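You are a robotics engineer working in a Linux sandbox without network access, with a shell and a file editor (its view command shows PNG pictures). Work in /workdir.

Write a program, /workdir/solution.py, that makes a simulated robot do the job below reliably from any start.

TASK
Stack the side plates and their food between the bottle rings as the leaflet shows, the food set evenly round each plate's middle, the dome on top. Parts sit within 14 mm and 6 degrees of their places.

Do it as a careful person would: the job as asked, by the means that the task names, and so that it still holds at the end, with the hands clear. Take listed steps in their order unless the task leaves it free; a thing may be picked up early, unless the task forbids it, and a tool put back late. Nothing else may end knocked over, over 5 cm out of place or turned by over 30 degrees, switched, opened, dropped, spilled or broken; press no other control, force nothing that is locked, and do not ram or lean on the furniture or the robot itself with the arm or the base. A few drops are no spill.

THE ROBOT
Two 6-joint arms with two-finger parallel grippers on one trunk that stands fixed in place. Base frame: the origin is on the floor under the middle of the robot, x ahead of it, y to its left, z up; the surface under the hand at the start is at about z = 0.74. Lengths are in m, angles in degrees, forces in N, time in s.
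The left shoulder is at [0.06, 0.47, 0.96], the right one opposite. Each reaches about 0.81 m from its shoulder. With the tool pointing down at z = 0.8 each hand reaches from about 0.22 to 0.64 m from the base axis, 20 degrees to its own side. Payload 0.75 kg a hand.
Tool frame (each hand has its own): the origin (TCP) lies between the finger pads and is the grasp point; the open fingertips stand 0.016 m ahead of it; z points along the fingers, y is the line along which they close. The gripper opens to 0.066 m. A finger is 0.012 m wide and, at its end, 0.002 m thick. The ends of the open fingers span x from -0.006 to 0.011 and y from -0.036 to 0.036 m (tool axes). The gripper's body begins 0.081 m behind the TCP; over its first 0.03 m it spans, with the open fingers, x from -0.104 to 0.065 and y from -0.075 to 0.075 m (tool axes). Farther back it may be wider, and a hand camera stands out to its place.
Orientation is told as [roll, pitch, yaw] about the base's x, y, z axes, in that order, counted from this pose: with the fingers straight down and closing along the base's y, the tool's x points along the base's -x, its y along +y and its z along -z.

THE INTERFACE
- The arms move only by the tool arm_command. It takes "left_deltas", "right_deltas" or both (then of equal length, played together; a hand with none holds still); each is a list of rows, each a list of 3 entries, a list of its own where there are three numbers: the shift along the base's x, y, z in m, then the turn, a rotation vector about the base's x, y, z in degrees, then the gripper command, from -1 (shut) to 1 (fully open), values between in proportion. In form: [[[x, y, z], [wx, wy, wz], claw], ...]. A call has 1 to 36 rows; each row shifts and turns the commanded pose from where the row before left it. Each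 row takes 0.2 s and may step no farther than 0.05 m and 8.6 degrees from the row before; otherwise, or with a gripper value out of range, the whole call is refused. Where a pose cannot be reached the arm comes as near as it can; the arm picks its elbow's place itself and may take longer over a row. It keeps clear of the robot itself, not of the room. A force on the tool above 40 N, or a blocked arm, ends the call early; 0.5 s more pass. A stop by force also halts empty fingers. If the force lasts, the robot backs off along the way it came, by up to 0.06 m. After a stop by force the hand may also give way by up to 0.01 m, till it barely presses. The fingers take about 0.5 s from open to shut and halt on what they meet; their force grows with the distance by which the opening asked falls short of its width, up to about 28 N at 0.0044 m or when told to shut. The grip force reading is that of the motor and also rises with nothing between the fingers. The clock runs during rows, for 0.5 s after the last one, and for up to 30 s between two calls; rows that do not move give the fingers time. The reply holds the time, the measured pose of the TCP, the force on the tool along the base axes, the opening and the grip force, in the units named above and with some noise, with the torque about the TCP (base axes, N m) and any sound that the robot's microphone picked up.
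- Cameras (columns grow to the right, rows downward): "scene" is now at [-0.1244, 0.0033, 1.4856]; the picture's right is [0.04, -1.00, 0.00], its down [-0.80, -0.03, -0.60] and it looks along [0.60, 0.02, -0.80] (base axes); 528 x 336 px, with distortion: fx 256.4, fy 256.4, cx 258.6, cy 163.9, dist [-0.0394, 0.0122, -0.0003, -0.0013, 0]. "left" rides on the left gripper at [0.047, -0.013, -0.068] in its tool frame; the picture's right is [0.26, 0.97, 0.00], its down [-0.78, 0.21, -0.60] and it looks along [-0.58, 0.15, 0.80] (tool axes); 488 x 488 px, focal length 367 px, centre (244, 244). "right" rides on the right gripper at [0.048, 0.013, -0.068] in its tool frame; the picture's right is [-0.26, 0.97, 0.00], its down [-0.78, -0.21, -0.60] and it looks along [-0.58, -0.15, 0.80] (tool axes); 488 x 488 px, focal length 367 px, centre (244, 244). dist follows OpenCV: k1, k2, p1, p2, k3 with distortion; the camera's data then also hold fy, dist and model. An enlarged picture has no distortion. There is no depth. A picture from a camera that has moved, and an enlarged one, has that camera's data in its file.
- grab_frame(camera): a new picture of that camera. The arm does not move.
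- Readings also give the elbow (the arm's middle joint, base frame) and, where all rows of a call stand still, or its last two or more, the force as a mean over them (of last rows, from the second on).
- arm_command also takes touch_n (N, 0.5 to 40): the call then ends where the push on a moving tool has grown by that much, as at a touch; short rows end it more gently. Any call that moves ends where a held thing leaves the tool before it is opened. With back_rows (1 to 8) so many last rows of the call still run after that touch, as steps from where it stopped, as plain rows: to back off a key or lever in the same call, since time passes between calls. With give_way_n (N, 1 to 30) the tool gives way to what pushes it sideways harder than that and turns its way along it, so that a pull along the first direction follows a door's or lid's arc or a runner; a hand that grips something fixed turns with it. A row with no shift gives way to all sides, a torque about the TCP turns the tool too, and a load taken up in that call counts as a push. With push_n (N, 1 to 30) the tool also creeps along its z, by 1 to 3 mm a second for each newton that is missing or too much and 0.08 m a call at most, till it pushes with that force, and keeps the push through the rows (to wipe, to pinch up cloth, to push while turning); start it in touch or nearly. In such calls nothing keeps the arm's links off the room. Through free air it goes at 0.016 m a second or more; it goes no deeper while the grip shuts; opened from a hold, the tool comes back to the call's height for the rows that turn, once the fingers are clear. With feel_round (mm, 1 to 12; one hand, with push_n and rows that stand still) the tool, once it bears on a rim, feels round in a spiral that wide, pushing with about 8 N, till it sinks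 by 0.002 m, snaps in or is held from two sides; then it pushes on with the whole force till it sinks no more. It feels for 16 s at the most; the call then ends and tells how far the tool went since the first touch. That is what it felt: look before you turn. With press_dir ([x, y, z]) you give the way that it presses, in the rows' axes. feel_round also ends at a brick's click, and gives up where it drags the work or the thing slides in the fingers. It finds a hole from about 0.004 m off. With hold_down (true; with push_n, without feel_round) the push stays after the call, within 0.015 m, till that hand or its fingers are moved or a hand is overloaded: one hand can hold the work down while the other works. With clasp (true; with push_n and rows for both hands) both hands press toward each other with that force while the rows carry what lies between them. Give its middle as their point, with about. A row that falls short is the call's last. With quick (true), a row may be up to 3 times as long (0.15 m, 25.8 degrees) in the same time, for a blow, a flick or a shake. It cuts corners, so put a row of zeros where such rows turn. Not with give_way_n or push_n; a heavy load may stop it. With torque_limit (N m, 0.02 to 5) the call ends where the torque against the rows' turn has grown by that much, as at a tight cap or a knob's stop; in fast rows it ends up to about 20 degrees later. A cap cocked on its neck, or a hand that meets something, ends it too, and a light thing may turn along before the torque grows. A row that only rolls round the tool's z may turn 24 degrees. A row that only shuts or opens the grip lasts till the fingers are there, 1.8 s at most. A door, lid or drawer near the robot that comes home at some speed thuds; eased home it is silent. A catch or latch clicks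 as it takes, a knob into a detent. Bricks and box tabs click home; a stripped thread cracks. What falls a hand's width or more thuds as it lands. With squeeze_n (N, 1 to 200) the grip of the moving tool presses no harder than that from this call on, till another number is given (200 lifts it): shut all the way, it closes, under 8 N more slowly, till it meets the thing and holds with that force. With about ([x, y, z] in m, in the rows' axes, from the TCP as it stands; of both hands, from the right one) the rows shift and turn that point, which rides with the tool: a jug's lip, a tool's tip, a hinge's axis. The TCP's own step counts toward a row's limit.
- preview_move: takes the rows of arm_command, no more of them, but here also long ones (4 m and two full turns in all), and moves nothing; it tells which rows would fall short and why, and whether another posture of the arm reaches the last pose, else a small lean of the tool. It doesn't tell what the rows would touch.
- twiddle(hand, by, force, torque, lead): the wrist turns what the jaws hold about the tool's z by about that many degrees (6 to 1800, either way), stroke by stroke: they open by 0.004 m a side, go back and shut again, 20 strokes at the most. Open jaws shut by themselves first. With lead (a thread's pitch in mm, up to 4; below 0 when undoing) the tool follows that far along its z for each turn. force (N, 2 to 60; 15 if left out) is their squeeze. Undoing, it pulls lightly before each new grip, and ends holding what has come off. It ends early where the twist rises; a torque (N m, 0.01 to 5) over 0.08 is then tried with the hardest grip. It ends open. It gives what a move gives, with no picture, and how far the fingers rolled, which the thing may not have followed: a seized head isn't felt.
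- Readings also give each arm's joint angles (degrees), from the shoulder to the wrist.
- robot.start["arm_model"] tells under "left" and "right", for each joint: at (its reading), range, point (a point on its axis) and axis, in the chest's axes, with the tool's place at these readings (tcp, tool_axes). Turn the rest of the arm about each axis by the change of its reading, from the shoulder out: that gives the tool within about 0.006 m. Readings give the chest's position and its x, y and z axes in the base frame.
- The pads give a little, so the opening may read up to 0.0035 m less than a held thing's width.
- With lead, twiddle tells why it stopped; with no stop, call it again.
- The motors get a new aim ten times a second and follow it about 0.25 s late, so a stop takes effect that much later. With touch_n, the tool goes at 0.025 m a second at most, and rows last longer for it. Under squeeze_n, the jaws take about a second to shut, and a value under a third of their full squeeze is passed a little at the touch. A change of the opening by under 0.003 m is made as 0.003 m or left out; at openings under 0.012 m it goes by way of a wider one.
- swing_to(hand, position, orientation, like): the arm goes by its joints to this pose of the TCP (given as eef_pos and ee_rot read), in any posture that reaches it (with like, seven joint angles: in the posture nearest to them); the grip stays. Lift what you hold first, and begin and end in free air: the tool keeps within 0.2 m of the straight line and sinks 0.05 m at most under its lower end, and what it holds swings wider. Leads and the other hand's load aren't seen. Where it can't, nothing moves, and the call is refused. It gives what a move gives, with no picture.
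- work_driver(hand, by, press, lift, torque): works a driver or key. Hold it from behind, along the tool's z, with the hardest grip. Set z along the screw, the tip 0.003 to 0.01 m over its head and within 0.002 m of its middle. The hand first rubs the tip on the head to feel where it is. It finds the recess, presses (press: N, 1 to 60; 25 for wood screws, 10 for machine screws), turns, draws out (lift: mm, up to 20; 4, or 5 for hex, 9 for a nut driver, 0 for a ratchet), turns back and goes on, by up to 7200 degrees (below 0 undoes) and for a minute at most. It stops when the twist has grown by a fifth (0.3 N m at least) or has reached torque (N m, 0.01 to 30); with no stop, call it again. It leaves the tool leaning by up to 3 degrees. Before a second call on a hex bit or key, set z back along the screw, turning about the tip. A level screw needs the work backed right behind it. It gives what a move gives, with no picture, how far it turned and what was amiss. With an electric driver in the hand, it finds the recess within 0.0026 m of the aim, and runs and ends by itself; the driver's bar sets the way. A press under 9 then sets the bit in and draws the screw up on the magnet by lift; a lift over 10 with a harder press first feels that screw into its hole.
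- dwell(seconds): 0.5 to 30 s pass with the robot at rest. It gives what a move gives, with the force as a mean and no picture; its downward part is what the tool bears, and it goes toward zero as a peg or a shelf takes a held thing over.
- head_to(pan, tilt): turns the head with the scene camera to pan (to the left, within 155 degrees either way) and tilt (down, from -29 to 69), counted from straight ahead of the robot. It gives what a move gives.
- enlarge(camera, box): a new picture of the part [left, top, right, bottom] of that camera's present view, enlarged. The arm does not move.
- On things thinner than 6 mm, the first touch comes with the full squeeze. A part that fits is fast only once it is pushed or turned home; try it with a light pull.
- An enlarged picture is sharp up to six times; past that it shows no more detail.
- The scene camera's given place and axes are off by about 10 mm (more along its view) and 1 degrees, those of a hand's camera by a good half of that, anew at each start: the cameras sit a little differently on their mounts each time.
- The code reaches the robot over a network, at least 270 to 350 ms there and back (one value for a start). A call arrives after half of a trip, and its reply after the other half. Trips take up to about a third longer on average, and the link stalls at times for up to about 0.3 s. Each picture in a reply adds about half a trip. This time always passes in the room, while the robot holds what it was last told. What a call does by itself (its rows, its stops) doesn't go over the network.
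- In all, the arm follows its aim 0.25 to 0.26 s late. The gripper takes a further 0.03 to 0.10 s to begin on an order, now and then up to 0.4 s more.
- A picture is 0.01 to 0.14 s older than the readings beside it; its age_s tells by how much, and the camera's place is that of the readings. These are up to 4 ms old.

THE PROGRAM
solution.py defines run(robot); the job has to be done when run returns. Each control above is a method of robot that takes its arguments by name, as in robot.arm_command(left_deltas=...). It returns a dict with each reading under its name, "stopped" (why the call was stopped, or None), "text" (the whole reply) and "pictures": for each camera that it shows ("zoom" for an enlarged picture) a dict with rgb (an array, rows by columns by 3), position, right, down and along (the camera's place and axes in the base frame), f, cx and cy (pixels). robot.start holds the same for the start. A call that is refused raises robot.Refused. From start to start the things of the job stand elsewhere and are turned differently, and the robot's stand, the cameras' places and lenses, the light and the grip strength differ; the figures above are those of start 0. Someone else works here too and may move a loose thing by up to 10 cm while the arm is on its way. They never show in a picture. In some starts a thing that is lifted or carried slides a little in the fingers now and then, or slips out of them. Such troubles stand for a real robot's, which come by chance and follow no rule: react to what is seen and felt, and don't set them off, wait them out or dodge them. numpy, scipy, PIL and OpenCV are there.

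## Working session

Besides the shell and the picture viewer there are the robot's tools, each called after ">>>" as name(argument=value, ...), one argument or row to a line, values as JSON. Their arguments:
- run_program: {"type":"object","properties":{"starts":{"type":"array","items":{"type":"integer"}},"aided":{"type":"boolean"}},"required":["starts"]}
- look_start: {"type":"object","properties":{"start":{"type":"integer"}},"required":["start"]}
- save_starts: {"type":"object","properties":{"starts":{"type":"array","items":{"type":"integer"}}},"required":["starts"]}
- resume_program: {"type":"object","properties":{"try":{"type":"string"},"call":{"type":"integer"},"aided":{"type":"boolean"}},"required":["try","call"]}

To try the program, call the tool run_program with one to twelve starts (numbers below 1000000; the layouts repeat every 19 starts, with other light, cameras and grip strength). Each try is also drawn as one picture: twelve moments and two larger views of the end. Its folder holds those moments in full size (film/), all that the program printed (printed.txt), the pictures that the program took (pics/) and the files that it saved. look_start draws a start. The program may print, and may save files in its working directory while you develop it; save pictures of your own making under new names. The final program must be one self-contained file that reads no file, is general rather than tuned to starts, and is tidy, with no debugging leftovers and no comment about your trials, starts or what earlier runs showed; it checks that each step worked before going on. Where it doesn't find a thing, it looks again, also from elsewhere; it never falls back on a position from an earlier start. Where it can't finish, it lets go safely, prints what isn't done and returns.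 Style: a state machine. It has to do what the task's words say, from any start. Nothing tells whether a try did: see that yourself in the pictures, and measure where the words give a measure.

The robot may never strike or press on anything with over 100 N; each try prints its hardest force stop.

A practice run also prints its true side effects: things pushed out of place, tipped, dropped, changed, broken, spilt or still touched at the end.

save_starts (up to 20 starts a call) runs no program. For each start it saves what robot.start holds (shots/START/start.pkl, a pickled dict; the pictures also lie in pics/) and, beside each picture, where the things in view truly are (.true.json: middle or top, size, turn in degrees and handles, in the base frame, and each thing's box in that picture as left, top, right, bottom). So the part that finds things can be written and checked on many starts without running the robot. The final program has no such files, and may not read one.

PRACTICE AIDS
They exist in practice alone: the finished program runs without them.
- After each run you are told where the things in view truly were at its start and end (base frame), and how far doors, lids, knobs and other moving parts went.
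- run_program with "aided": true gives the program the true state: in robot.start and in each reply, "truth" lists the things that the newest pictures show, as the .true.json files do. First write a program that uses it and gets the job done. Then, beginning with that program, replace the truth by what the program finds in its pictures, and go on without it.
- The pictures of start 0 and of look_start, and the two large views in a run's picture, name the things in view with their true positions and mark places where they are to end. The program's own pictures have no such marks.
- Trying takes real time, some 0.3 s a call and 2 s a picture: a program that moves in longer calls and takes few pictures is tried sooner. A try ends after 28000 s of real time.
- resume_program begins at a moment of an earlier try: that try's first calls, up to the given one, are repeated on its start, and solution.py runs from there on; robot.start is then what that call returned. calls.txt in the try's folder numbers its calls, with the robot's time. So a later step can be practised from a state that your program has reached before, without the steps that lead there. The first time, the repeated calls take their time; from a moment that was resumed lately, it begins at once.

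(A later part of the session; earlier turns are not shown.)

```bash
cd /workdir; cat src/p6*.py src/p7*.py
```

```text
# ---------------------------------------------------------------- moving and looking

class Mishap(Exception):
    """A step did not go as planned; the message says how."""


ROWS_PER_CALL = 36
BRISK, STEADY, SLOW = 0.028, 0.018, 0.008
PLAY_REVERSAL = 0.3 * DEG
BEARING_FORCE = 7.0
HAND_SKIN = np.vstack([loft([block[0] * [1, 0.02, 1]] + block, 10 * MM) for block in GRIPPER_BODY])
FINGER_SKIN = np.vstack([loft(FINGERTIP, 3 * MM), loft(FINGER_ROOT, 7 * MM)])


def tool_skin(opening):
    return np.vstack([HAND_SKIN] + both_fingers(FINGER_SKIN, opening))


def raised(tools, height):
    tools = tools.copy()
    tools[..., 2, 3] += height
    return tools


def backed(tool, length):
    return tool @ pose(-length * Z)


def within_limits(joints):
    return ((joints > JOINT_LOW - 3 * DEG) & (joints < JOINT_HIGH + 3 * DEG)).all(-1)


def line(start, end):
    twist = twist_between(start, end)
    return np.array([nudged(start, share * twist) for share in np.linspace(0, 1, 9)])


def in_reach(arm, tools):
    """The tool poses, drawn toward the shoulder as far as the arm needs to reach them."""
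    wrist = tools[:, :3, 3] - WRIST_TO_TCP * tools[:, :3, 2] - arm.shoulder
    most = np.sqrt(np.maximum(0.599 ** 2 - wrist[:, 2] ** 2, 0.01))
    excess = np.maximum(np.linalg.norm(wrist[:, :2], axis=1) - most, 0)
    tools = tools.copy()
    tools[:, :2, 3] -= unit(wrist[:, :2]) * excess[:, None]
    return tools


def swing(arm, goal, bulge):
    """Tool poses from here to the goal, round the shoulder, tipping the tool no more than needed."""
    start, share = arm.tool, np.linspace(0, 1, 41)
    change = arm.joints_for(goal) - arm.joints
    spin = change[0] - change[5]
    whole = goal[:3, :3] @ start[:3, :3].T
    spin += wrapped(np.arctan2(whole[1, 0] - whole[0, 1], whole[0, 0] + whole[1, 1]) - spin)
    tip = Rotation.from_matrix(rotation(-spin * Z) @ whole).as_rotvec()
    wrists = np.array([backed(tool, WRIST_TO_TCP)[:3, 3] - arm.shoulder for tool in (start, goal)])
    radius, bearing, height = (np.interp(share, [0, 1], ends) for ends in (
        np.hypot(wrists[:, 0], wrists[:, 1]), np.arctan2(wrists[:, 1], wrists[:, 0]), wrists[:, 2]))
    radius += bulge * np.sin(np.pi * share)
    wrists = arm.shoulder + np.c_[radius * np.cos(bearing), radius * np.sin(bearing), height]
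    return np.array([backed(pose(wrist, rotation(s * spin * Z) @ rotation(s * tip) @ start[:3, :3]),
                            -WRIST_TO_TCP) for wrist, s in zip(wrists, share)])


def arch(arm, level, ground, skin, margin):
    """The poses lifted as far as these points of the tool's frame need, and a price for it.

    The first poses may be too near to a wall, as long as they come no nearer.
    """
    run = np.r_[0, np.cumsum(np.linalg.norm(np.diff(level[:, :3, 3], axis=0), axis=1) + 2 * MM)]
    tools, lift = in_reach(arm, level), np.zeros(len(level))
    for _ in range(3):
        points = apply(tools, skin)
        heights = ground.height(points, margin)
        walled = (heights == WALL).sum(1)
        leaving = np.logical_and.accumulate((walled > 0) & (walled < 1.1 * walled[0] + 3))
        heights[(heights == WALL) & leaving[:, None]] = TABLE_Z
        need = lift + max(margin, 15 * MM) - (points[..., 2] - heights).min(1)
        lift = np.maximum(lift, (need - 0.8 * np.abs(run[:, None] - run)).max(1))
        tools = in_reach(arm, raised(level, np.minimum(lift, 0.3)))
    brink = ~ground.on_table(tools[:, :3, 3] - 0.04 * X)
    price = lift.mean() + 0.02 * leaving.sum() + 0.1 * brink.mean()
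    return tools, price if lift.max() < 0.3 else np.inf


def route(arm, goal, ground, skin, margins=(24 * MM, 12 * MM, 4 * MM)):
    """A low path to the goal on which these points of the tool's frame clear the ground."""
    if not within_limits(arm.joints_for(goal)):
        return None
    ways = [(0.2 * abs(bulge), swing(arm, goal, bulge)) for bulge in (0, -0.06, 0.06, -0.13)]
    by_joints = np.linspace(arm.joints, arm.joints_for(goal), 41)
    ways.append((0.3, np.array([arm.tool_at(joints) for joints in by_joints])))
    for margin in margins:
        options = []
        for surcharge, way in ways:
            tools, price = arch(arm, way, ground, skin, margin)
            path = np.vstack([line(arm.tool, tools[0]), tools, line(tools[-1], goal)])
            joints = arm.joints_for(path)
            if (np.isfinite(price) and within_limits(joints[9:]).all()
                    and np.abs(np.diff(joints, axis=0)).max() < 30 * DEG):
                options.append((price + surcharge, path))
        if options:
            return min(options, key=lambda option: option[0])[1]
    return None


class Body:
    """The robot's controls, in terms of true poses."""

    def __init__(self, robot):
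        self.robot = robot
        self.head = Head()
        self.arms = [Arm('left', 1), Arm('right', -1)]
        self.overview = None
        self.calibrated = False
        self.read(robot.start)
        for arm in self.arms:
            arm.aim = arm.reading(arm.joints)
            arm.mount = inverse(arm.aim) @ camera_pose(robot.start['pictures'][arm.name])

    def read(self, reply):
        for arm in self.arms:
            axes = Rotation.from_euler('xyz', reply[arm.name + '_ee_rot'], degrees=True)
            rounded = np.delete(reply[arm.name + '_joint angles'], 2) * DEG
            arm.joints = rounded * [-arm.side, 1, 1, -arm.side, 1, -arm.side]
            arm.refine(pose(reply[arm.name + '_eef_pos'], axes.as_matrix() @ DOWN))
            arm.opening = reply[arm.name + '_width']
            arm.upward_force = reply[arm.name + '_ft_force'][2]
        return reply

    def send(self, arm, aims, **options):
        """Commands these poses row by row, and then a row of rest."""
        rows = []
        for aim in aims:
            twist = twist_between(arm.aim, aim)
            count = 1 + int(max(np.linalg.norm(twist[:3]) / 0.045, np.linalg.norm(twist[3:]) / (8 * DEG)))
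            rows += [[(twist[:3] / count).tolist(), (twist[3:] / count / DEG).tolist(), arm.claw]] * count
            arm.aim = aim
        rows.append([[0, 0, 0], [0, 0, 0], arm.claw])
        for part in np.array_split(np.arange(len(rows)), -(-len(rows) // ROWS_PER_CALL)):
            deltas = {arm.name + '_deltas': [rows[index] for index in part]}
            reply = self.read(self.robot.arm_command(**deltas, **options))
            shortfalls = [f'{key}: {reply[key]}' for key in reply if 'out of reach' in key]
            if reply['stopped'] or shortfalls:
                arm.aim, arm.play, arm.in_step = arm.reading(arm.joints), np.zeros(6), False
                raise Mishap(reply['stopped'] or shortfalls[0])

    def take_step(self, arm):
        """Sets the commanded pose outright: the rows only tell how it changes. For free air."""
        joints = arm.joints * [-arm.side, 1, 1, -arm.side, 1, -arm.side]
        arm.aim, arm.play, arm.sag = arm.reading(arm.joints), np.zeros(6), np.zeros(6)
        angles = Rotation.from_matrix(arm.aim[:3, :3] @ DOWN).as_euler('xyz', degrees=True)
        self.read(self.robot.swing_to(hand=arm.name, position=arm.aim[:3, 3].tolist(),
                                      orientation=angles.tolist(),
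                                      like=np.insert(joints / DEG, 2, 0).tolist()))
        arm.in_step = True

    def follow(self, arm, tools, pace, free=True):
        """Moves through true tool poses, making up for the joints' play and sag.

        `pace` is the longest step of a row. The sag is learnt anew from moves that end `free`.
        """
        path = np.vstack([arm.joints, arm.joints_for(tools)[1:]])
        if not np.isfinite(path).all():
            raise Mishap(f'a pose is out of the {arm.name} hand\'s reach')
        steps = np.maximum(np.linalg.norm(np.diff(tools[:, :3, 3], axis=0), axis=1) / pace,
                           np.abs(np.diff(path, axis=0)).max(1) / (4 * pace))
        run = np.r_[0, np.cumsum(steps + 1e-6)]
        share = np.linspace(0, 1, int(1.5 * run[-1]) + 2)
        path = np.column_stack([np.interp(share ** 2 * (3 - 2 * share) * run[-1], run, joint)
                                for joint in path.T])
        commands = []
        for before, joints in zip(path[:-1], path[1:]):
            arm.play = np.clip(arm.play + 2 * (joints - before) / PLAY_REVERSAL, -1, 1)
            commands.append(joints + arm.sag + arm.play * JOINT_PLAY)
        self.send(arm, [arm.reading(joints) for joints in commands])
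        if free:
            arm.sag = np.clip(arm.sag + path[-1] - arm.joints, -4 * DEG, 4 * DEG)

    def slide(self, arm, goal, pace=SLOW, free=True):
        self.follow(arm, line(arm.tool, goal), pace, free)

    def travel(self, arm, goal, ground, load=np.zeros((0, 3)), pace=BRISK, **options):
        """Goes to a pose over the ground; `load` holds the points of a thing in the tool's frame."""
        path = route(arm, goal, ground, np.vstack([tool_skin(arm.opening), load]), **options)
        if path is None:
            raise Mishap(f'the {arm.name} hand has no clear path')
        self.follow(arm, path, pace)

    def tour(self, arm, tools, ground, **options):
        """The hand camera's views from those of these poses to which a wide path leads."""
        for tool in tools:
            path = route(arm, tool, ground, tool_skin(arm.opening), (0.06, 0.035))
            if path is not None:
                self.follow(arm, path, BRISK)
                yield self.hand_view(arm, **options)

    def settle(self, arm, goal, tolerance):
        """Closes in on a pose in free air."""
        for attempt in range(5):
            if deviation(arm.tool, goal) > tolerance * (1 + attempt / 5):
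                self.slide(arm, goal)
        if deviation(arm.tool, goal) > tolerance + 6 * MM:
            raise Mishap(f'the {arm.name} hand does not get to its pose')

    def descend(self, arm, goal):
        """Goes down to a pose among things, and eases off from one that it comes to bear on."""
        sag, pressed = arm.sag, 0.0
        for attempt in range(5):
            self.slide(arm, goal)
            short = arm.tool[2, 3] - goal[2, 3]
            pressed += short
            if pressed > 7 * MM or (attempt and arm.upward_force > BEARING_FORCE):
                arm.sag = sag
                self.slide(arm, raised(arm.tool, MM), free=False)
                if short > 7 * MM:
                    raise Mishap(f'something is in the way of the {arm.name} hand')
                return
            if deviation(arm.tool, goal) < 1.2 * MM * (1 + attempt / 4):
                return

    def grip(self, arm, opening, **options):
        arm.claw = float(np.clip(2 * opening / FULL_OPENING - 1, -1, 1))
        self.send(arm, [arm.aim], **options)

    def hide_arms(self, view, margin):
        for arm in self.arms:
            for block in arm.blocks()[4:8] if arm is view.rig else arm.blocks():
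                view.cover(view.clear, block, 0, margin)
        return view

    def hand_view(self, arm, margin=3):
        picture = self.robot.grab_frame(camera=arm.name)['pictures'][arm.name]
        arm.refine(camera_pose(picture) @ inverse(arm.mount))
        return self.hide_arms(View(picture, arm, arm.joints), margin)

    def enlarged(self, box):
        reply = self.robot.enlarge(camera='scene', box=[int(edge) for edge in box])
        return reply['pictures']['zoom']

    def face_table(self, pan, tilt_down):
        """Turns the head, and takes a picture of all that it sees."""
        self.robot.head_to(pan=pan, tilt=tilt_down)
        rows, columns = self.robot.start['pictures']['scene']['rgb'].shape[:2]
        self.overview = self.enlarged([0, 0, columns, rows])

    def scene_picture(self, points):
        """An enlarged picture of the scene camera round these points."""
        whole = View(self.overview, self.head)
        size = np.array(whole.clear.shape[::-1])
        pixels = whole.project(points)
        low, high = pixels.min(0).clip(0, size), pixels.max(0).clip(0, size)
        half = min(0.5, max(1 / 12, ((high - low + 16) / size).max() / 2)) * size
        middle = np.clip((low + high) / 2, half, size - half)
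        return self.enlarged(np.r_[middle - half, middle + half])

    def scene_view(self, points):
        return self.hide_arms(View(self.scene_picture(points), self.head), 3)


# ---------------------------------------------------------------- calibration

LANDMARKS = PLATES + [RING, DOME]
DRAW = np.random.default_rng(0)


def looking_at(arm, point, distance_off, axes):
    """The tool pose with these axes at which the hand's camera looks at the point."""
    return pose(point - axes @ (arm.mount @ [0, 0, distance_off, 1])[:3], axes)


def lookouts(arm, points, ground, count):
    """Safe tool poses, at assorted turns and leans, that each look down at one of these points."""
    tools = np.array([
        looking_at(arm, points[DRAW.integers(len(points))], DRAW.uniform(0.24, 0.4),
                   rotation(np.r_[DRAW.uniform(-30, 30, 2), 0] * DEG)
                   @ rotation(DRAW.uniform(-np.pi, np.pi) * Z) @ DOWN) for _ in range(count)])
    joints = arm.joints_for(tools)
    room = np.minimum(joints - JOINT_LOW, JOINT_HIGH - joints).min(1)
    tools = tools[(room > 10 * DEG) & (tools[:, 0, 3] > 0.25) & (tools[:, 1, 3] * arm.side > -0.1)
                  & ((tools @ arm.mount)[:, 2, 2] < -0.6)]
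    return tools[ground.gap(apply(tools, tool_skin(FULL_OPENING)[::3]), 0.07) > 0.06]


def vantages(arm, point, ground, count):
    """Tool poses that look at a point: from above first, then from sides as unlike as can be."""
    tools = lookouts(arm, [point], ground, 600)
    ways = (tools @ arm.mount)[:, :3, 2]
    chosen = list(ways[:, 2].argsort()[:1])
    while len(chosen) < min(count, len(tools)):
        chosen.append((ways @ ways[chosen].T).max(1).argmin())
    return tools[chosen]


def telling_poses(arm, tools, count):
    """Of these poses, those that together tell most about the arm, in an order of short moves."""
    joints = arm.joints_for(tools)
    gains = []
    for angles in joints:
        slope = arm.slope(angles, arm.mount)
        camera = (arm.tool_at(angles) @ arm.mount)[:3, 3]
        slope = np.linalg.solve(twist_about(camera), slope) / VIEW_SLACK[:, None]
        gains.append(slope.T @ slope)
    known, chosen = np.diag(Arm.SPREAD ** -2.0), []
    for _ in range(min(count, len(tools))):
        worth = np.linalg.slogdet(known + np.array(gains))[1]
        worth[chosen] = -np.inf
        chosen.append(worth.argmax())
        known = known + gains[chosen[-1]]
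    return tools[sorted(chosen, key=lambda index: joints[index, 5] - joints[index, 0])]


def align(view, things, reach):
    """Finds a hand camera's pose from the things in its picture; gives those that fit there."""
    near = [thing for thing in things if view.sees(thing.skin(20)).mean() > 0.15]
    if not near:
        return []
    axes = view.camera[:3, :3].T
    shifts = square_grid(reach, 2.5 * MM, axes[0], axes[1])
    guesses = []
    for roll, ahead in itertools.product(span(6 * DEG, 2 * DEG), (-0.015, 0, 0.015)):
        view.offset = np.r_[ahead * axes[2], roll * axes[2]]
        view.refresh()
        scores = sweep(view, [(thing.shape, thing.pose) for thing in near], shifts, 5 * MM)
        guesses.append((scores.max(), view.offset - np.r_[shifts[scores.argmax()], 0, 0, 0]))
    view.offset = max(guesses, key=lambda guess: guess[0])[1]
    view.refresh()
    adjust([(view, thing) for thing in near], {view: np.r_[[0.03] * 3, [0.1] * 3]}, 6 * MM)
    scores = {thing: agreement([view], thing)[0] for thing in near}
    return [thing for thing in near if scores[thing] > 0.45 and max(scores.values()) > 0.65]


def calibrate_arm(body, arm, landmarks, ground):
    """Looks at the large things from many sides; gives the (view, thing) pairs that fit."""
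    tools = lookouts(arm, [thing.centre for thing in landmarks], ground, 3000)
    pairs, views = [], []
    for view in body.tour(arm, telling_poses(arm, tools, 11), ground, margin=12):
        seen = align(view, landmarks, 0.09 if len(views) < 4 else 0.05)
        if seen:
            views.append(view)
            pairs += [(view, thing) for thing in seen]
            adjust(pairs, {arm: Arm.SPREAD, **dict.fromkeys(views, 2 * ROUGH_SLACK)}, 3 * MM)
        view.cache.clear()
    return pairs


def sight_fingers(arm, views):
    """A (view, thing) pair in the tool's frame, in which only the open fingers stay dark."""
    view, fingers = copy.copy(views[0]), Thing(FINGERS, np.eye(4))
    view.rgb = np.percentile([other.rgb for other in views], 75, axis=0).astype(np.uint8)
    view.clear = np.ones_like(view.clear)
    view.told, view.joints, view.offset, view.cache = arm.mount, None, np.zeros(6), {}
    view.refresh()
    adjust([(view, fingers)], {view: np.r_[[6 * MM] * 3, [0.2 * DEG] * 3]}, 8 * MM)
    return view, fingers


def adjust_all(body, pairs, leniency):
    """Fits both arms, the scene camera and the things at once, to the pictures that agree."""
    free = {body.head: Head.SPREAD, **dict.fromkeys(body.arms, Arm.SPREAD),
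            **{thing: LEVEL for _, thing in pairs}}

    def refit(slack, widest):
        """Gives how far the worst view lies from where its arm's model puts it, and that view."""
        views = [view for view, _ in pairs if view.rig is not body.head]
        adjust(pairs, {**free, **dict.fromkeys(views, slack)}, widest)
        return max(((np.linalg.norm(view.offset / ROUGH_SLACK), view) for view in views),
                   key=lambda entry: entry[0])

    while True:
        sights = {arm: list(dict.fromkeys(view for view, _ in pairs if view.rig is arm))
                  for arm in body.arms}
        if min(map(len, sights.values())) < 7:
            raise Mishap('too few pictures of a hand fit the things on the table')
        misfit, worst = refit(ROUGH_SLACK, 4 * MM)
        if misfit < 2.2 * leniency:
            break
        pairs = [(view, thing) for view, thing in pairs if view is not worst]
    fingers = [sight_fingers(arm, views) for arm, views in sights.items()]
    pairs = pairs + fingers
    refit(ROUGH_SLACK, 4 * MM)
    if (refit(VIEW_SLACK, 2 * MM)[0] > 1.3 * leniency
            or min(agreement([view], thing)[0] for view, thing in fingers) * leniency < 0.7):
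        raise Mishap('the cameras do not agree')
```

```bash
cd /workdir; cat src/p8*.py
```

```text
# ---------------------------------------------------------------- planning grasps

PAD = np.array([2.6, 0, 7.7]) * MM
LEANS = (0, 12, -12, 23, -23, 33, -33)
PICK_SPARES = {16 * MM: 0.0, 10 * MM: 1.0, 6 * MM: 3.0}
RELEASE_SPARES = {12 * MM: 0.0, 8 * MM: 0.3, 5 * MM: 1.0}
HOVER = 0.05
RELAY_COST = 2.5
PLATE_WALL = 3.8 * MM
DROOP = 2.7 * DEG / MM
SEATED = np.r_[0.4 * MM, 0.3 * MM, 0.3 * MM, 0.2 * DEG, 0.5 * DEG, 0.4 * DEG]
PINCHED = np.r_[1 * MM, 0.3 * MM, 1.5 * MM, 1.5 * DEG, 1.5 * DEG, 0.6 * DEG]
SLIDING = np.r_[2 * MM, 0.3 * MM, 2 * MM, 0.2 * DEG, 4 * DEG, 0.6 * DEG]


def holds_for(grips, leans=LEANS):
    """The tool's pose, the width and the cost for each of these grips at each lean.

    A grip is (fingertips' middle in mm, yaw of the closing line from y, roll, width in mm, cost).
    """
    holds = []
    for (tips, yaw, roll, width, cost), lean in itertools.product(grips, np.array(leans) * DEG):
        upright = pose(np.array(tips) * MM, rotation(yaw * DEG * Z) @ DOWN) @ turn(roll * DEG * X)
        pad = backed(upright, 8 * MM * np.cos(lean) + 6 * MM * abs(np.sin(lean))) @ turn(lean * Y)
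        holds += [(pad @ turn(flip * Z) @ pose(-PAD), width * MM, cost + (lean / (30 * DEG)) ** 2)
                  for flip in (0, np.pi)]
    return holds


@dataclass
class Handling:
    """How a kind of thing is held, and by what `turns` and `rolls` its pose may differ."""
    holds: list
    squeeze: float
    pace: float
    turns: int
    rolls: tuple = (0,)

    def __post_init__(self):
        self.tools, self.widths, self.costs = map(np.array, zip(*self.holds))
        alike = list(itertools.product(np.arange(self.turns) * 2 * np.pi / self.turns,
                                       np.array(self.rolls) * DEG))
        self.alike = np.array([turn(yaw * Z) @ turn(roll * X) for yaw, roll in alike])
        self.alike_costs = np.array([(np.sin(roll) / 0.5) ** 2 for _, roll in alike])


HANDLING = {
    **dict.fromkeys(PLATES, Handling(
        holds_for([((0, 87.2, -4.2), 0, 25, 3.8, 0), ((0, 88.5, -1.5), 0, 25, 3.8, 3)], (0,))
        + holds_for([((0, 87.2, -4.2), 0, 25, 3.8, 9)], (20, -20, 35, -35)),
        200, STEADY, 36)),
    RING: Handling(holds_for([((0, 64.3, 6), 0, 0, 2, 0)], LEANS + (46, -46)),
                   200, BRISK, 4, rolls=(0, 180)),
    DOME: Handling(holds_for([((0, 0, 37), yaw, 0, 41, 0) for yaw in range(0, 90, 15)],
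                             LEANS + (50, -50, 82, -82)), 14, STEADY, 4),
    APPLE: Handling(holds_for([((0, -0.5, -10), 0, 6, 28, 0), ((0, 0, -6), 0, 10, 27, 2.5),
                               ((0, -5, -11), 90, 0, 56, 4), ((0, 0.3, -2), 0, 0, 23, 7)]),
                    6, BRISK, 1),
    BROWNIE: Handling(holds_for([((0, 0, z), yaw, 0, width, cost)
                                 for yaw, width in ((90, 45), (0, 34))
                                 for z, cost in ((-6, 0), (0, 1))]), 3.5, BRISK, 2),
    PEPPER: Handling(holds_for([((6, 0, z), 0, 0, 27, cost)
                                for z, cost in ((-6.5, 0), (-2.5, 1.5), (0.5, 4))]),
                     6, BRISK, 1, rolls=(0, 15, -15, 30, -30)),
}


def tipping_axis(thing):
    """The level axis about which a piece has toppled, or along which it lies."""
    topple = topple_of(thing.shape, thing.pose)
    return unit(thing.pose[:3, :3] @ (topple if topple.any() else X) * [1, 1, 0])


def pinches(thing):
    """Level holds on a piece as it lies, wherever its sides stand opposite each other."""
    skin = (thing.skin(2) - thing.centre) / MM
    floor = skin[:, 2].min() + 2
    axis, grips = tipping_axis(thing), []
    for yaw in np.arctan2(axis[1], axis[0]) / DEG + np.arange(0, 180, 15):
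        local = skin[skin[:, 2] > floor] @ rotation(yaw * DEG * Z)
        width = np.ptp(local[:, 1])
        near = local[local[:, 1] < local[:, 1].min() + 1.2, None]
        far = local[local[:, 1] > local[:, 1].max() - 1.2]
        skew = np.linalg.norm((near - far)[..., ::2], axis=-1)
        middle = rotation(yaw * DEG * Z) @ ((near + far) / 2)[skew < skew.min() + 2].mean(0)
        if width < 59 and skew.min() < 0.3 * width:
            for depth in (11, 6):
                tips = np.r_[middle[:2], max(middle[2] - depth, floor)]
                shallow = 0.3 * (11 - middle[2] + tips[2])
                grips.append((tips, yaw, 0, width, 5 + (6 * skew.min() / width) ** 2 + shallow))
    level = inverse(thing.pose) @ pose(thing.centre)
    return [(level @ hold, width, cost)
            for hold, width, cost in holds_for(grips, (0, 20, -20, 36, -36, 48, -48))]


def is_askew(thing):
    return thing.shape in FOOD and tilt(thing.pose) > 10 * DEG


def handling_of(thing):
    handling = HANDLING[thing.shape]
    return replace(handling, holds=handling.holds + pinches(thing)) if is_askew(thing) else handling


@dataclass
class Transfer:
    """One thing's way from where it lies to a goal, in one hand."""
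    cost: float
    arm: Arm
    thing: Thing
    start: np.ndarray
    hold: np.ndarray
    width: float
    opening: float
    goal: np.ndarray
    droop: float = 0.0
    rescues: int = 0

    def is_held(self):
        return 0.6 * self.width - 0.3 * MM < self.arm.opening < self.width + 7 * MM

    def allow_for_droop(self):
        """A plate that sags in the grip pries the fingers open."""
        droop = DROOP * max(self.arm.opening - PLATE_WALL, 0)
        spin = (self.droop - droop) * np.sign(inverse(self.hold)[1, 3]) * X
        self.hold, self.droop = self.hold @ pose(PAD) @ turn(spin) @ pose(-PAD), droop

    def load(self):
        """Points of the held thing in the tool's frame."""
        return apply(inverse(self.hold), self.thing.shape.skin[::3])


def fit_in_hand(shape, tool, hold, squash, views):
    """The pose of a held thing: near that of its hold, unless it has plainly slid in the fingers.

    `squash` is the share of its width that the thing keeps in the grip.
    """
    pad, gripped = tool @ pose(PAD), pose(-PAD) @ inverse(hold)
    squeezed = inverse(gripped) @ np.diag([1, squash, 1, 1]) @ gripped
    if shape in PLATES:
        return fitted(shape, pad @ gripped, views, PINCHED, 7 * MM, pad).pose
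    best = fitted(shape, pad @ gripped @ squeezed, views, SEATED, 4 * MM, pad)
    bar = max(best.score + 0.15, 0.65)
    for along, down, swing in itertools.product((0, -0.008, 0.008), (0, 0.008), (0, -15, 15)):
        if bar < 0.9:
            start = pad @ pose(along * X + down * Z) @ turn(swing * DEG * Y) @ gripped @ squeezed
            fit = fitted(shape, start, views, SLIDING, 5 * MM, pad)
            if fit.score > bar and fit.visible > 0.3:
                best, bar = fit, fit.score
    return best.pose @ inverse(squeezed)


def strain(arm, tools):
    """How awkward each tool pose, and the way off it, is for the arm; infinite out of reach."""
    cost = (np.arccos(np.clip(-tools[:, 2, 2], -1, 1)) / (30 * DEG)) ** 2
    for poses in (tools, raised(tools, 0.04), backed(tools, HOVER)):
        joints = arm.joints_for(poses)
        room = np.minimum(joints - JOINT_LOW, JOINT_HIGH - joints)
        cost += np.where(room > 0, np.exp(-np.abs(room) / (8 * DEG)), np.inf).sum(1)
    for failed in arm.failed_grasps:
        cost += 2 * (np.abs((tools - failed) * [0.1, 0.1, 0.1, 1]).max((1, 2)) < 0.012)
    return cost


def crowding(tools, openings, ground):
    """How closely the hand is hemmed in at each pose and opening; infinite where it collides."""
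    hand = apply(tools, np.vstack([HAND_SKIN, HAND_SKIN[::3] - HOVER * Z]))
    outward = tools[:, None, :3, 1] * openings[:, None, None] / 2
    fingers = np.hstack([apply(tools, FINGER_SKIN * [1, side, 1]) + side * outward
                         for side in (1, -1)])
    cost, near = np.zeros(len(tools)), np.arange(len(tools))
    for margin, price in ((8 * MM, 0.4), (4 * MM, 1.0), (2 * MM, 3.0), (0, np.inf)):
        near = near[(ground.gap(fingers[near], margin) < 0)
                    | (ground.gap(hand[near], 12 * MM + 3 * margin) < 5 * MM)]
        cost[near] += price
    return cost


def rate_holds(arm, handling, frame, ground, spares, so_far):
    """For each hold on a thing at this pose: its least cost, the thing's pose and the opening.

    The cost includes what the hold has cost `so_far`.
    """
    frames, count = frame @ handling.alike, len(handling.holds)
    tools = (frames[:, None] @ handling.tools).reshape(-1, 4, 4)
    cost = strain(arm, tools) + np.add.outer(handling.alike_costs, so_far).ravel()
    cost += 0.1 * np.nan_to_num(np.abs(arm.joints_for(tools) - arm.joints).max(1))
    openings = np.add.outer(list(spares), np.tile(handling.widths, len(frames)))
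    openings = np.minimum(openings, FULL_OPENING)
    cost = np.add.outer(list(spares.values()), cost)
    for row, opening in zip(cost, openings):
        reached = np.isfinite(row)
        row[reached] += crowding(tools[reached], opening[reached], ground)
    cost, openings = cost.reshape(-1, count), openings.reshape(-1, count)
    best, each = cost.argmin(0), np.arange(count)
    return cost[best, each], frames[best % len(frames)], openings[best, each]


class Pickup:
    """The ways in which one arm can take a thing from where it lies."""

    def __init__(self, arm, thing, ground):
        self.arm, self.thing, self.ground = arm, thing, ground
        self.handling = handling_of(thing)
        self.costs, self.starts, self.openings = rate_holds(
            arm, self.handling, thing.pose, ground, PICK_SPARES, self.handling.costs)

    def rate(self, frame, spares, so_far):
        return rate_holds(self.arm, self.handling, frame, self.ground, spares, so_far)[0]

    def spots(self, keep_clear, axes, *others):
        shoulders = [pickup.arm.shoulder for pickup in (self, *others)]
        return free_spots(self.thing.shape, self.ground, keep_clear, shoulders, axes)

    def transfer(self, goal):
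        """The best of them for taking it straight to the goal."""
        costs = self.rate(goal, RELEASE_SPARES, self.costs)
        best = costs.argmin()
        return Transfer(costs[best], self.arm, self.thing, self.starts[best],
                        self.handling.tools[best], self.handling.widths[best],
                        self.openings[best], goal)


def room_on_table(ground):
    """For each cell of the map, how far the bare table reaches round it."""
    bare = (np.abs(ground.grown[0] - TABLE_Z) < MM).astype(np.uint8)
    near_edge = cv2.dilate((ground.grown[0] == FLOOR).astype(np.uint8), np.ones((35, 35), np.uint8))
    return cv2.distanceTransform(bare & (1 - near_edge), cv2.DIST_L2, 5) * CELL


def free_spots(shape, ground, keep_clear, shoulders, axes=np.eye(3)):
    """Poses on the bare table, well away from the points to keep clear, near these shoulders."""
    places = cell_centres()[::4, ::4]
    room = room_on_table(ground)[::4, ::4] - shape.radius
    for point in keep_clear:
        room = np.minimum(room, np.linalg.norm(places - point[:2], axis=-1) - 0.13 - shape.radius)
    cost = 0.7 * np.maximum(0.035 - room, 0) + np.max(
        [np.abs(np.linalg.norm(places - shoulder[:2], axis=-1) - 0.45) for shoulder in shoulders], 0)
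    cost[room < 8 * MM] = np.inf
    spots = []
    while len(spots) < 6 and np.isfinite(cost.min()):
        spots.append(places[np.unravel_index(cost.argmin(), cost.shape)])
        cost[np.linalg.norm(places - spots[-1], axis=-1) < 0.04] = np.inf
    yaws = np.arange(8 if shape.symmetry else 1) * np.pi / 4
    return [laid(shape, spot, rotation(yaw * Z) @ axes, TABLE_Z) for spot in spots for yaw in yaws]


def cheapest(plans):
    return min((plan for plan in plans if plan and np.isfinite(plan.cost)),
               key=lambda plan: plan.cost, default=None)


def plan_aside(pickups, keep_clear, axes):
    """The best transfer to a free spot on the table, with these axes at any yaw."""
    return cheapest(pickup.transfer(spot) for pickup in pickups if np.isfinite(pickup.costs.min())
                    for spot in pickup.spots(keep_clear, axes))


def plan_toward(goals, keep_clear, axes):
    """The best first transfer toward a goal: straight, or by way of a free spot on the table.

    `goals` lists the poses that will do for each pickup; `axes` are those at the free spot.
    """
    plans = [pickup.transfer(goal) for pickup in goals for goal in goals[pickup]]
    for second in filter(goals.get, goals):
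        ends = np.min([second.rate(goal, RELEASE_SPARES, second.handling.costs + RELAY_COST)
                       for goal in goals[second]], 0)
        for first in goals:
            if first.costs.min() + ends.min() < min(plan.cost for plan in plans):
                for spot in first.spots(keep_clear, axes, second):
                    plans.append(first.transfer(spot))
                    plans[-1].cost = second.rate(spot, PICK_SPARES, plans[-1].cost + ends).min()
    return cheapest(plans)


def tipped_up(thing):
    """The axes of a toppled piece when it is tipped back so far that it will drop flat."""
    axis, axes = tipping_axis(thing), thing.pose[:3, :3]
    topple = np.arctan2(np.cross(Z, axes[:, 2]) @ axis, axes[2, 2]) % (2 * np.pi)
    rest = 0.3 * np.linalg.norm(topple_of(thing.shape, thing.pose))
    return rotation((rest - topple) * axis) @ axes


def plan_move(arms, thing, goal, ground, keep_clear):
    """The best first transfer of a thing toward its goal; without one it is only set aside."""
    pickups = [Pickup(arm, thing, ground) for arm in arms]
    level, as_it_lies = np.eye(3), thing.pose[:3, :3]
    if is_toppled(thing):
        goals = {pickup: pickup.spots(keep_clear, tipped_up(thing)) for pickup in pickups}
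        plan = plan_toward(goals, keep_clear, as_it_lies)
    elif goal is None:
        plan = plan_aside(pickups, keep_clear, level)
    else:
        plan = plan_toward(dict.fromkeys(pickups, [goal]), keep_clear, level)
    if plan is None and is_askew(thing):
        return plan_aside(pickups, keep_clear, as_it_lies)
    return plan


def choose_site(arms, things, table):
    """Where to build: well within one arm's reach, with room all round, and near the food."""
    places = cell_centres()[::4, ::4]
    others = [thing for thing in things if thing.shape is not NAVY]
    food = np.array([thing.centre[:2] for thing in things if thing.shape in FOOD])
    room = room_on_table(table.bearing(others))[::4, ::4] - NAVY.radius
    wall = cv2.distanceTransform((table.grown[0] < WALL).astype(np.uint8), cv2.DIST_L2, 5)[::4, ::4] * CELL
    to_food = np.linalg.norm(places[..., None, :] - food, axis=-1)
    reach = np.min([np.linalg.norm(places - arm.shoulder[:2], axis=-1) for arm in arms], 0)
    cost = (to_food.mean(-1) + (np.maximum(0.06 - room, 0) / 0.04) ** 2
            + (np.maximum(0.19 - wall, 0) / 0.05) ** 2
            + (np.maximum(0.23 - to_food.min(-1), 0) / 0.05) ** 2
            + (np.maximum(np.abs(reach - 0.44) - 0.04, 0) / 0.05) ** 2)
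    cost[(room < 8 * MM) | (reach > 0.56)] = np.inf
    if not np.isfinite(cost.min()):
        return next(thing.centre[:2] for thing in things if thing.shape is NAVY)
    return places[np.unravel_index(cost.argmin(), cost.shape)]
```

```bash
cd /workdir; cat src/p9*.py
```

```text
# ---------------------------------------------------------------- the job

RING_HEIGHT = 0.06
STOREY = PLATE_FLOOR + RING_HEIGHT
PLACE_TOLERANCE, TURN_TOLERANCE = 14 * MM, 6 * DEG
MOST_MOVES, MOST_TRIES, MOST_INSPECTIONS, MOST_SEARCHES, MOST_MISHAPS = 70, 10, 60, 4, 25
STRAY_REACH = 0.12
DROPS = {0: 0.0, 2 * MM: 2.0, 4 * MM: 5.0, 7 * MM: 9.0}


@dataclass(eq=False)
class Place:
    """A place in the leaflet's stack: `radius` and `bearing` count from its plate's middle."""
    shape: Shape
    storey: int
    radius: float = 0.0
    bearing: float = 0.0
    yaw: float = 0.0
    tries: int = 0
    filled: bool = False

    def goal(self, middle):
        support = TABLE_Z + self.storey * STOREY + PLATE_FLOOR * (self.shape not in PLATES)
        spot = middle[:2] + self.radius * np.array([np.cos(self.bearing), np.sin(self.bearing)])
        return level_pose(self.shape, spot, self.yaw, support)

    def misfit(self, thing, goal):
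        """How far a thing is off this place, as a share of what the task allows."""
        off = distance(thing, Thing(self.shape, goal)) / PLACE_TOLERANCE
        turned = tilt(thing.pose) if self.shape is not PEPPER else 0
        if self.shape.symmetry:
            period = 2 * np.pi / self.shape.symmetry
            turned = np.hypot(turned, wrapped(heading(thing.pose) - self.yaw, period))
        return max(off / (3 if self.shape is NAVY else 1), turned / TURN_TOLERANCE)

    def allowance(self):
        """The misfit that is let pass: little at first, more where setting it right fails."""
        return 0.9 if self.filled else min(0.4 + 0.1 * self.tries, 0.85)


def leaflet():
    def round_the_middle(shape, storey, radius, bearings, yaw):
        return [Place(shape, storey, radius, bearing * DEG, (bearing + yaw) * DEG)
                for bearing in bearings]

    return [Place(NAVY, 0), *round_the_middle(APPLE, 0, 0.030, (330, 90, 210), 90), Place(RING, 0),
            Place(BLUE, 1), *round_the_middle(BROWNIE, 1, 0.023, (0, 180), 90), Place(RING, 1),
            Place(PATTERNED, 2), *round_the_middle(PEPPER, 2, 0.021, (0, 180), -90), Place(DOME, 2)]


class State(enum.Enum):
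    START = enum.auto()
    CALIBRATE = enum.auto()
    SURVEY = enum.auto()
    DECIDE = enum.auto()
    INSPECT = enum.auto()
    SEARCH = enum.auto()
    APPROACH = enum.auto()
    GRIP = enum.auto()
    LIFT = enum.auto()
    CARRY = enum.auto()
    SET_DOWN = enum.auto()
    CHECK = enum.auto()
    RECOVER = enum.auto()
    FINISH = enum.auto()
    DONE = enum.auto()


class Job:
    """The state machine. Each state is the method of its name, and gives the next state."""

    def __init__(self, robot):
        self.body = Body(robot)
        self.scene = Scene()
        self.places = leaflet()
        self.site = None
        self.place = None
        self.move = None
        self.holding = False
        self.moves = self.inspections = self.searches = self.mishaps = 0
        self.trouble = None

    def run(self):
        state = State.START
        while state is not State.DONE:
            try:
                state = getattr(self, state.name.lower())()
            except (Mishap, self.body.robot.Refused) as mishap:
                print(f'{state.name.lower()}: {mishap}')
                self.mishaps += 1
                self.trouble = mishap
                state = State.DONE if state is State.FINISH else State.RECOVER

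    # ---- shared steps

    def ground(self):
        if self.scene.table is None:
            return Ground(trunk_heights()).blanketed()
        return self.scene.ground(self.move.thing if self.holding else None)

    def park(self):
        for arm in self.body.arms:
            rest = pose([0.29, 0.36 * arm.side, 1.16], DOWN)
            if deviation(arm.tool, rest) > 0.04:
                self.body.travel(arm, rest, self.ground().blanketed(),
                                 margins=(0.05, 0.024, 0.012, 0.004))
            if not arm.in_step:
                self.body.take_step(arm)
            if arm.claw < 1:
                self.body.grip(arm, FULL_OPENING)

    def table_view(self):
        tiles = [square_grid(0.25, 0.25, 1.15 * X, 0.9 * Y) + [0.53, y, TABLE_Z]
                 for y in (0.52, -0.52, 0)]
        if self.site is not None:
            tiles.append(circle(0.1, TABLE_Z) + np.r_[self.site, 0])
            tiles[-1][::2, 2] += 2.5 * STOREY
        pictures = [self.body.overview] + [self.body.scene_picture(tile) for tile in tiles]
        return self.body.hide_arms(top_view(pictures, self.body.head), 4)

    def first_look(self):
        """Forgets all, and finds the table and the things anew."""
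        view = self.table_view()
        self.scene = Scene()
        self.scene.table = map_table(view)
        for thing in self.scene.discover(view):
            thing.doubtful = not is_sure(thing) or is_toppled(thing)
        self.scene.table = map_table(view, self.scene.things)
        return view

    def close_views(self, frame):
        """Views of the moved thing at this pose, from its hand's camera and from the head."""
        points = apply(frame, self.move.thing.shape.skin[::9])
        return [self.body.hand_view(self.move.arm), self.body.scene_view(points)]

    def views_from_sides(self, arm, point, count):
        ground = self.ground().blanketed()
        return list(self.body.tour(arm, vantages(arm, point, ground, count), ground))

    def measure_hold(self):
        """Checks that the thing is in the hand, and finds how far it has swung in the fingers."""
        move, shape = self.move, self.move.thing.shape
        views = self.close_views(move.arm.tool @ inverse(move.hold))
        if not move.is_held():
            raise Mishap(f'the {shape.name} is no longer between the fingers')
        if shape in PLATES:
            move.allow_for_droop()
        squash = move.arm.opening + MM / 2 if shape is BROWNIE else move.width
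        move.thing.place(fit_in_hand(shape, move.arm.tool, move.hold, squash / move.width, views))
        before, move.hold = move.hold, inverse(move.thing.pose) @ move.arm.tool
        return np.linalg.norm(twist_between(before, move.hold)[3:])

    def release_plan(self, goal):
        """The cost, tool pose and opening with which the thing, as it is held, is let go there."""
        move, ground, plans = self.move, self.ground(), []
        handling = replace(HANDLING[move.thing.shape], holds=[(move.hold, move.width, 0.0)])
        for drop, price in DROPS.items():
            costs, frames, openings = rate_holds(move.arm, handling, raised(goal, drop), ground,
                                                 RELEASE_SPARES, [price])
            plans.append((costs[0], frames[0] @ move.hold, openings[0]))
        return min(plans, key=lambda plan: plan[0])

    def building_site(self):
        """The lowest plate's middle once it is in use, else the best place for that plate."""
        scene, navy = self.scene, self.scene.of(NAVY)[0]
        if self.places[0].filled and (np.linalg.norm(navy.centre[:2] - self.site) < 0.035
                                      or any(bears(navy, other) for other in scene.besides(navy))):
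            return navy.centre[:2]
        return choose_site(self.body.arms, scene.things, scene.table)

    def next_place(self):
        """The first place that is not filled, its goal pose, and the things that are stacked."""
        stacked, middle = [], self.site
        for _, group in itertools.groupby(self.places, lambda place: (place.shape, place.storey)):
            empty = []
            for place in group:
                goal = place.goal(self.site if place.shape in PLATES else middle)
                fitting = [thing for thing in self.scene.of(place.shape)
                           if place.misfit(thing, goal) < place.allowance()]
                place.filled = bool(fitting)
                stacked += fitting[:1]
                empty += [] if fitting else [(place, goal)]
            if empty:
                return *empty[0], stacked
            if place.shape in PLATES:
                middle = stacked[-1].centre
        return None, None, stacked

    def tasks(self, goal, loose):
        """Lists of (thing, goal) to choose from, the more welcome list first.

        What lies astray on the stack, or is trapped by it, comes first, from the top down.
        """
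        wanted = [thing for thing in loose if thing.shape is self.place.shape]
        strays = [thing for thing in loose
                  if thing.trapped or reach_toward(thing, self.site) < 0.08]
        if not strays or self.place.shape is NAVY:
            return [[(thing, goal) for thing in wanted]]
        tops = {thing: thing.skin()[:, 2].max() for thing in strays}
        upper = [thing for thing in strays if tops[thing] > max(tops.values()) - 0.01]
        room = apply(goal, self.place.shape.skin)
        fitting = [thing for thing in upper if thing in wanted
                   and self.scene.table.bearing(set(strays) - {thing}).gap(room, 0) > 0]
        return [[(thing, goal) for thing in fitting], [(thing, None) for thing in upper]]

    def best_move(self, tasks, without=(), keep_clear=()):
        """The best move of the first list that has one, as if the things `without` were gone."""
        scene, arms, keep_clear = self.scene, self.body.arms, [self.site, *keep_clear]
        for choice in tasks:
            move = cheapest(
                plan_move(arms, thing, goal, scene.ground(thing, *without), keep_clear)
                for thing, goal in choice
                if not any(bears(thing, other) for other in scene.besides(thing, *without)))
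            if move:
                return move
        return None

    def clearing_move(self, tasks, loose, stacked):
        """A move that sets aside a thing, if need be off the stack, that blocks all the tasks."""
        blocked = [thing for thing, _ in tasks[-1]]
        points = [thing.centre for thing in blocked] + [self.site]
        near = sorted((thing for thing in loose if thing not in blocked),
                      key=lambda thing: min(reach_toward(thing, point) for point in points))[:6]
        suspects = near + sorted(stacked, key=lambda thing: -thing.centre[2])
        for count in range(1, len(suspects) + 1):
            if self.best_move(tasks, suspects[:count]):
                for thing in blocked:
                    thing.trapped |= count > len(near)
                culprits = suspects[len(near):count] or suspects[count - 1::-1]
                return self.best_move([[(thing, None)] for thing in culprits], (), points)
        return None

    def give_up(self, trouble):
        self.trouble = trouble
        return State.FINISH

    # ---- states

    def start(self):
        self.park()
        self.body.face_table(0, 48)
        return State.CALIBRATE

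    def calibrate(self):
        """Learns where the cameras and the hands truly are, from the large things on the table."""
        for rig in [self.body.head] + self.body.arms:
            rig.offset[:] = 0
        view = self.first_look()
        landmarks = [thing for thing in self.scene.things
                     if thing.shape in LANDMARKS and is_sure(thing)]
        if len(landmarks) < 3:
            raise Mishap('too few things show on the table')
        for thing in landmarks:
            thing.place(level_pose(thing.shape, thing.centre, heading(thing.pose), TABLE_Z))
        pairs = [(view, thing) for thing in landmarks]
        adjust(pairs, {self.body.head: Head.SPREAD, **dict.fromkeys(landmarks, LEVEL)}, 8 * MM)
        for arm in self.body.arms:
            pairs += calibrate_arm(self.body, arm, landmarks, self.ground())
            self.park()
        adjust_all(self.body, pairs, 1 + 0.1 * self.mishaps)
        self.body.calibrated = True
        self.first_look()
        return State.DECIDE

    def survey(self):
        """With the hands out of the way, checks what is believed and looks for what is missing."""
        self.park()
        view = self.table_view()
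        self.scene.check(view)
        for thing in self.scene.discover(view):
            thing.doubtful = thing.shape is not BOARD
        return State.DECIDE

    def decide(self):
        scene = self.scene
        self.move = None
        if scene.doubtful():
            return State.INSPECT
        if scene.lacking():
            return State.SEARCH
        self.site = self.building_site()
        self.place, goal, stacked = self.next_place()
        if self.place is None:
            return State.FINISH
        if self.moves == MOST_MOVES or self.place.tries == MOST_TRIES:
            return self.give_up(f'the {self.place.shape.name} does not stay in its place')
        loose = scene.besides(*stacked, *scene.of(BOARD))
        tasks = self.tasks(goal, loose)
        self.move = self.best_move(tasks)
        if not self.move:
            for thing, _ in tasks[-1]:
                thing.doubtful = not thing.seen_close
            if scene.doubtful():
                return State.INSPECT
            self.move = self.clearing_move(tasks, loose, stacked)
        if not self.move:
            return self.give_up(f'no hand can bring the {self.place.shape.name} to its place')
        self.moves += 1
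        return State.APPROACH

    def inspect(self):
        """Looks from several sides at a thing that is in doubt, and for it round about."""
        scene = self.scene
        thing = min(scene.doubtful(), key=lambda thing: (thing.shape in FOOD, thing.centre[2]))
        self.inspections += 1
        if self.inspections > MOST_INSPECTIONS:
            return self.give_up(f'the {thing.shape.name} cannot be made out')
        views = [self.body.scene_view(thing.centre + circle(STRAY_REACH + thing.shape.radius, 0))]
        for arm in sorted(self.body.arms, key=lambda arm: -arm.side * thing.centre[1]):
            if len(views) < 3:
                views += self.views_from_sides(arm, thing.centre, 3)
                self.park()
        if is_sure(thing) and not enough_shows(thing.shape, scene.shows(thing, views)):
            thing.doubtful, thing.seen_close = False, True
        elif not scene.measure(thing, views, STRAY_REACH):
            scene.things.remove(thing)
            scene.mirages.append(thing)
        return State.SURVEY

    def search(self):
        """Looks for what is missing with the hands' cameras, and then again with the head's."""
        scene = self.scene
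        self.searches += 1
        if self.searches > MOST_SEARCHES:
            return self.give_up('not found: ' + ', '.join(shape.name for shape in scene.lacking()))
        scene.mirages.clear()
        for arm in self.body.arms:
            for x, y in itertools.product((0.36, 0.58), (0.1, 0.35, 0.6)):
                point = np.array([x, y * arm.side, TABLE_Z])
                for view in self.views_from_sides(arm, point, 1) if scene.lacking() else []:
                    for thing in scene.discover(view):
                        thing.doubtful = True
                        if not is_sure(thing):
                            scene.things.remove(thing)
            self.park()
        return State.SURVEY

    def approach(self):
        """Hovers over the thing and looks, till it lies where the grasp was planned for."""
        body, scene, arm, thing = self.body, self.scene, self.move.arm, self.move.thing
        for _ in range(4):
            hover = backed(self.move.start @ self.move.hold, HOVER)
            body.travel(arm, hover, scene.ground())
            body.settle(arm, hover, 3 * MM)
            before = thing.pose
            if not scene.measure(thing, self.close_views(before)):
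                raise Mishap(f'the {thing.shape.name} is not where it was seen')
            change = twist_between(before, thing.pose)
            self.move.start = thing.pose @ inverse(before) @ self.move.start
            if np.linalg.norm(change[:3]) < 4 * MM and np.linalg.norm(change[3:]) < 6 * DEG:
                scene.check(self.table_view(), thing)
                if scene.doubtful():
                    self.move = None
                return State.GRIP if self.move else State.SURVEY
            plan = Pickup(arm, thing, scene.ground(thing)).transfer(self.move.goal)
            if not np.isfinite(plan.cost):
                break
            self.move = plan
        raise Mishap(f'there is no sure grasp on the {thing.shape.name}')

    def grip(self):
        body, move, arm = self.body, self.move, self.move.arm
        grasp = move.start @ move.hold
        body.grip(arm, move.opening)
        body.settle(arm, backed(grasp, 0.035), 2 * MM)
        body.descend(arm, grasp)
        move.hold = inverse(move.start) @ arm.tool
        body.grip(arm, 0, squeeze_n=HANDLING[move.thing.shape].squeeze)
        if not move.is_held():
            raise Mishap(f'the fingers did not close on the {move.thing.shape.name}')
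        move.width = max(move.width, arm.opening)
        self.holding = True
        return State.LIFT

    def lift(self):
        arm, shape = self.move.arm, self.move.thing.shape
        off_prop = self.move.start[:3, 2] * [0.04, 0.04, 0] * is_propped(self.move.thing)
        self.body.slide(arm, shifted(arm.tool, 0.03 * Z + off_prop))
        if self.measure_hold() > (6 + self.mishaps / 2) * DEG and shape in PLATES:
            raise Mishap(f'the {shape.name} hangs loosely in the fingers')
        return State.CARRY

    def carry(self):
        """Brings the thing over its goal, and looks there how it lies in the hand."""
        body, move, arm = self.body, self.move, self.move.arm
        for _ in range(4):
            cost, tool, _ = self.release_plan(move.goal)
            if not np.isfinite(cost):
                break
            hover = raised(tool, 0.035)
            body.travel(arm, hover, self.ground(), move.load(), HANDLING[move.thing.shape].pace)
            body.settle(arm, hover, 2.5 * MM)
            self.measure_hold()
            cost, corrected, _ = self.release_plan(move.goal)
            change = twist_between(tool, corrected)
            if np.isfinite(cost) and np.abs(change / np.r_[[6 * MM] * 3, [5 * DEG] * 3]).max() < 1:
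                return State.SET_DOWN
        raise Mishap(f'the {move.thing.shape.name} cannot be set down as it is held')

    def set_down(self):
        body, move, arm = self.body, self.move, self.move.arm
        _, tool, opening = self.release_plan(move.goal)
        body.settle(arm, raised(tool, 0.028), 2.5 * MM)
        body.descend(arm, raised(tool, 5 * MM))
        body.slide(arm, raised(tool, -0.5 * MM), free=False)
        body.grip(arm, opening)
        self.holding = False
        self.place.tries += move.thing.shape is self.place.shape
        move.thing.place(arm.tool @ inverse(move.hold))
        move.thing.doubtful, move.thing.trapped, move.thing.usual_misfit = True, False, 0.0
        body.slide(arm, backed(arm.tool, HOVER), free=False)
        return State.CHECK

    def check(self):
        """Measures where the thing, and all that lies by it, has come to rest."""
        scene, moved = self.scene, self.move.thing
        self.body.grip(self.move.arm, FULL_OPENING)
        views = self.close_views(moved.pose)
        scene.measure(moved, views)
        for thing in scene.besides(moved, *scene.of(BOARD)):
            if distance(thing, moved) < 0.08 and scene.shows(thing, views[:1]) > 0.8:
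                scene.measure(thing, views)
        scene.mirages.clear()
        self.move = None
        return State.SURVEY

    def recover(self):
        """Gets the hand clear; what it still holds goes down on the nearest free spot."""
        if self.mishaps > MOST_MISHAPS:
            return State.FINISH
        if self.move:
            self.move.arm.failed_grasps.append(self.move.start @ self.move.hold)
        if self.holding and self.move.is_held() and self.move.rescues < 2:
            return self.rescue()
        self.let_go()
        return State.SURVEY if self.body.calibrated else State.START

    def rescue(self):
        move = self.move
        move.rescues += 1
        self.body.slide(move.arm, raised(move.arm.tool, 0.01), free=False)
        self.measure_hold()
        shape, frame, spots = move.thing.shape, move.thing.pose, [move.start]
        for axes in [np.eye(3), frame[:3, :3]] if is_askew(move.thing) else [np.eye(3)]:
            spots += free_spots(shape, self.ground(), [self.site], [move.arm.shoulder], axes)
        move.goal = min(spots, key=lambda spot: self.release_plan(spot)[0]
                        + 10 * np.linalg.norm((spot - frame)[:3, 3]))
        return State.CARRY

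    def let_go(self):
        """Opens the hand, as low down as it can be, and draws it back."""
        move, self.move = self.move, None
        if move is None:
            return
        arm, thing = move.arm, move.thing
        if self.holding:
            self.holding = False
            ground, frame = self.scene.ground(thing), arm.tool @ inverse(move.hold)
            fall = np.clip(ground.gap(apply(frame, thing.shape.skin), 0), 0, frame[2, 3] - TABLE_Z)
            thing.place(raised(frame, -fall))
            thing.doubtful = True
            if move.is_held():
                room = ground.gap(apply(arm.tool, tool_skin(arm.opening)), 2 * MM)
                self.body.slide(arm, raised(arm.tool, -max(min(fall, room) - 3 * MM, 0)), free=False)
        self.body.grip(arm, max(arm.opening, move.width + 12 * MM))
        self.body.slide(arm, backed(arm.tool, HOVER), free=False)

    def finish(self):
        left = [place.shape.name for place in self.places if not place.filled]
        if left:
            print(f'Not done ({self.trouble}). Still to be stacked: {", ".join(left)}.')
        else:
            print('The stack is complete.')
        self.let_go()
        self.park()
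        return State.DONE


def run(robot):
    Job(robot).run()
```

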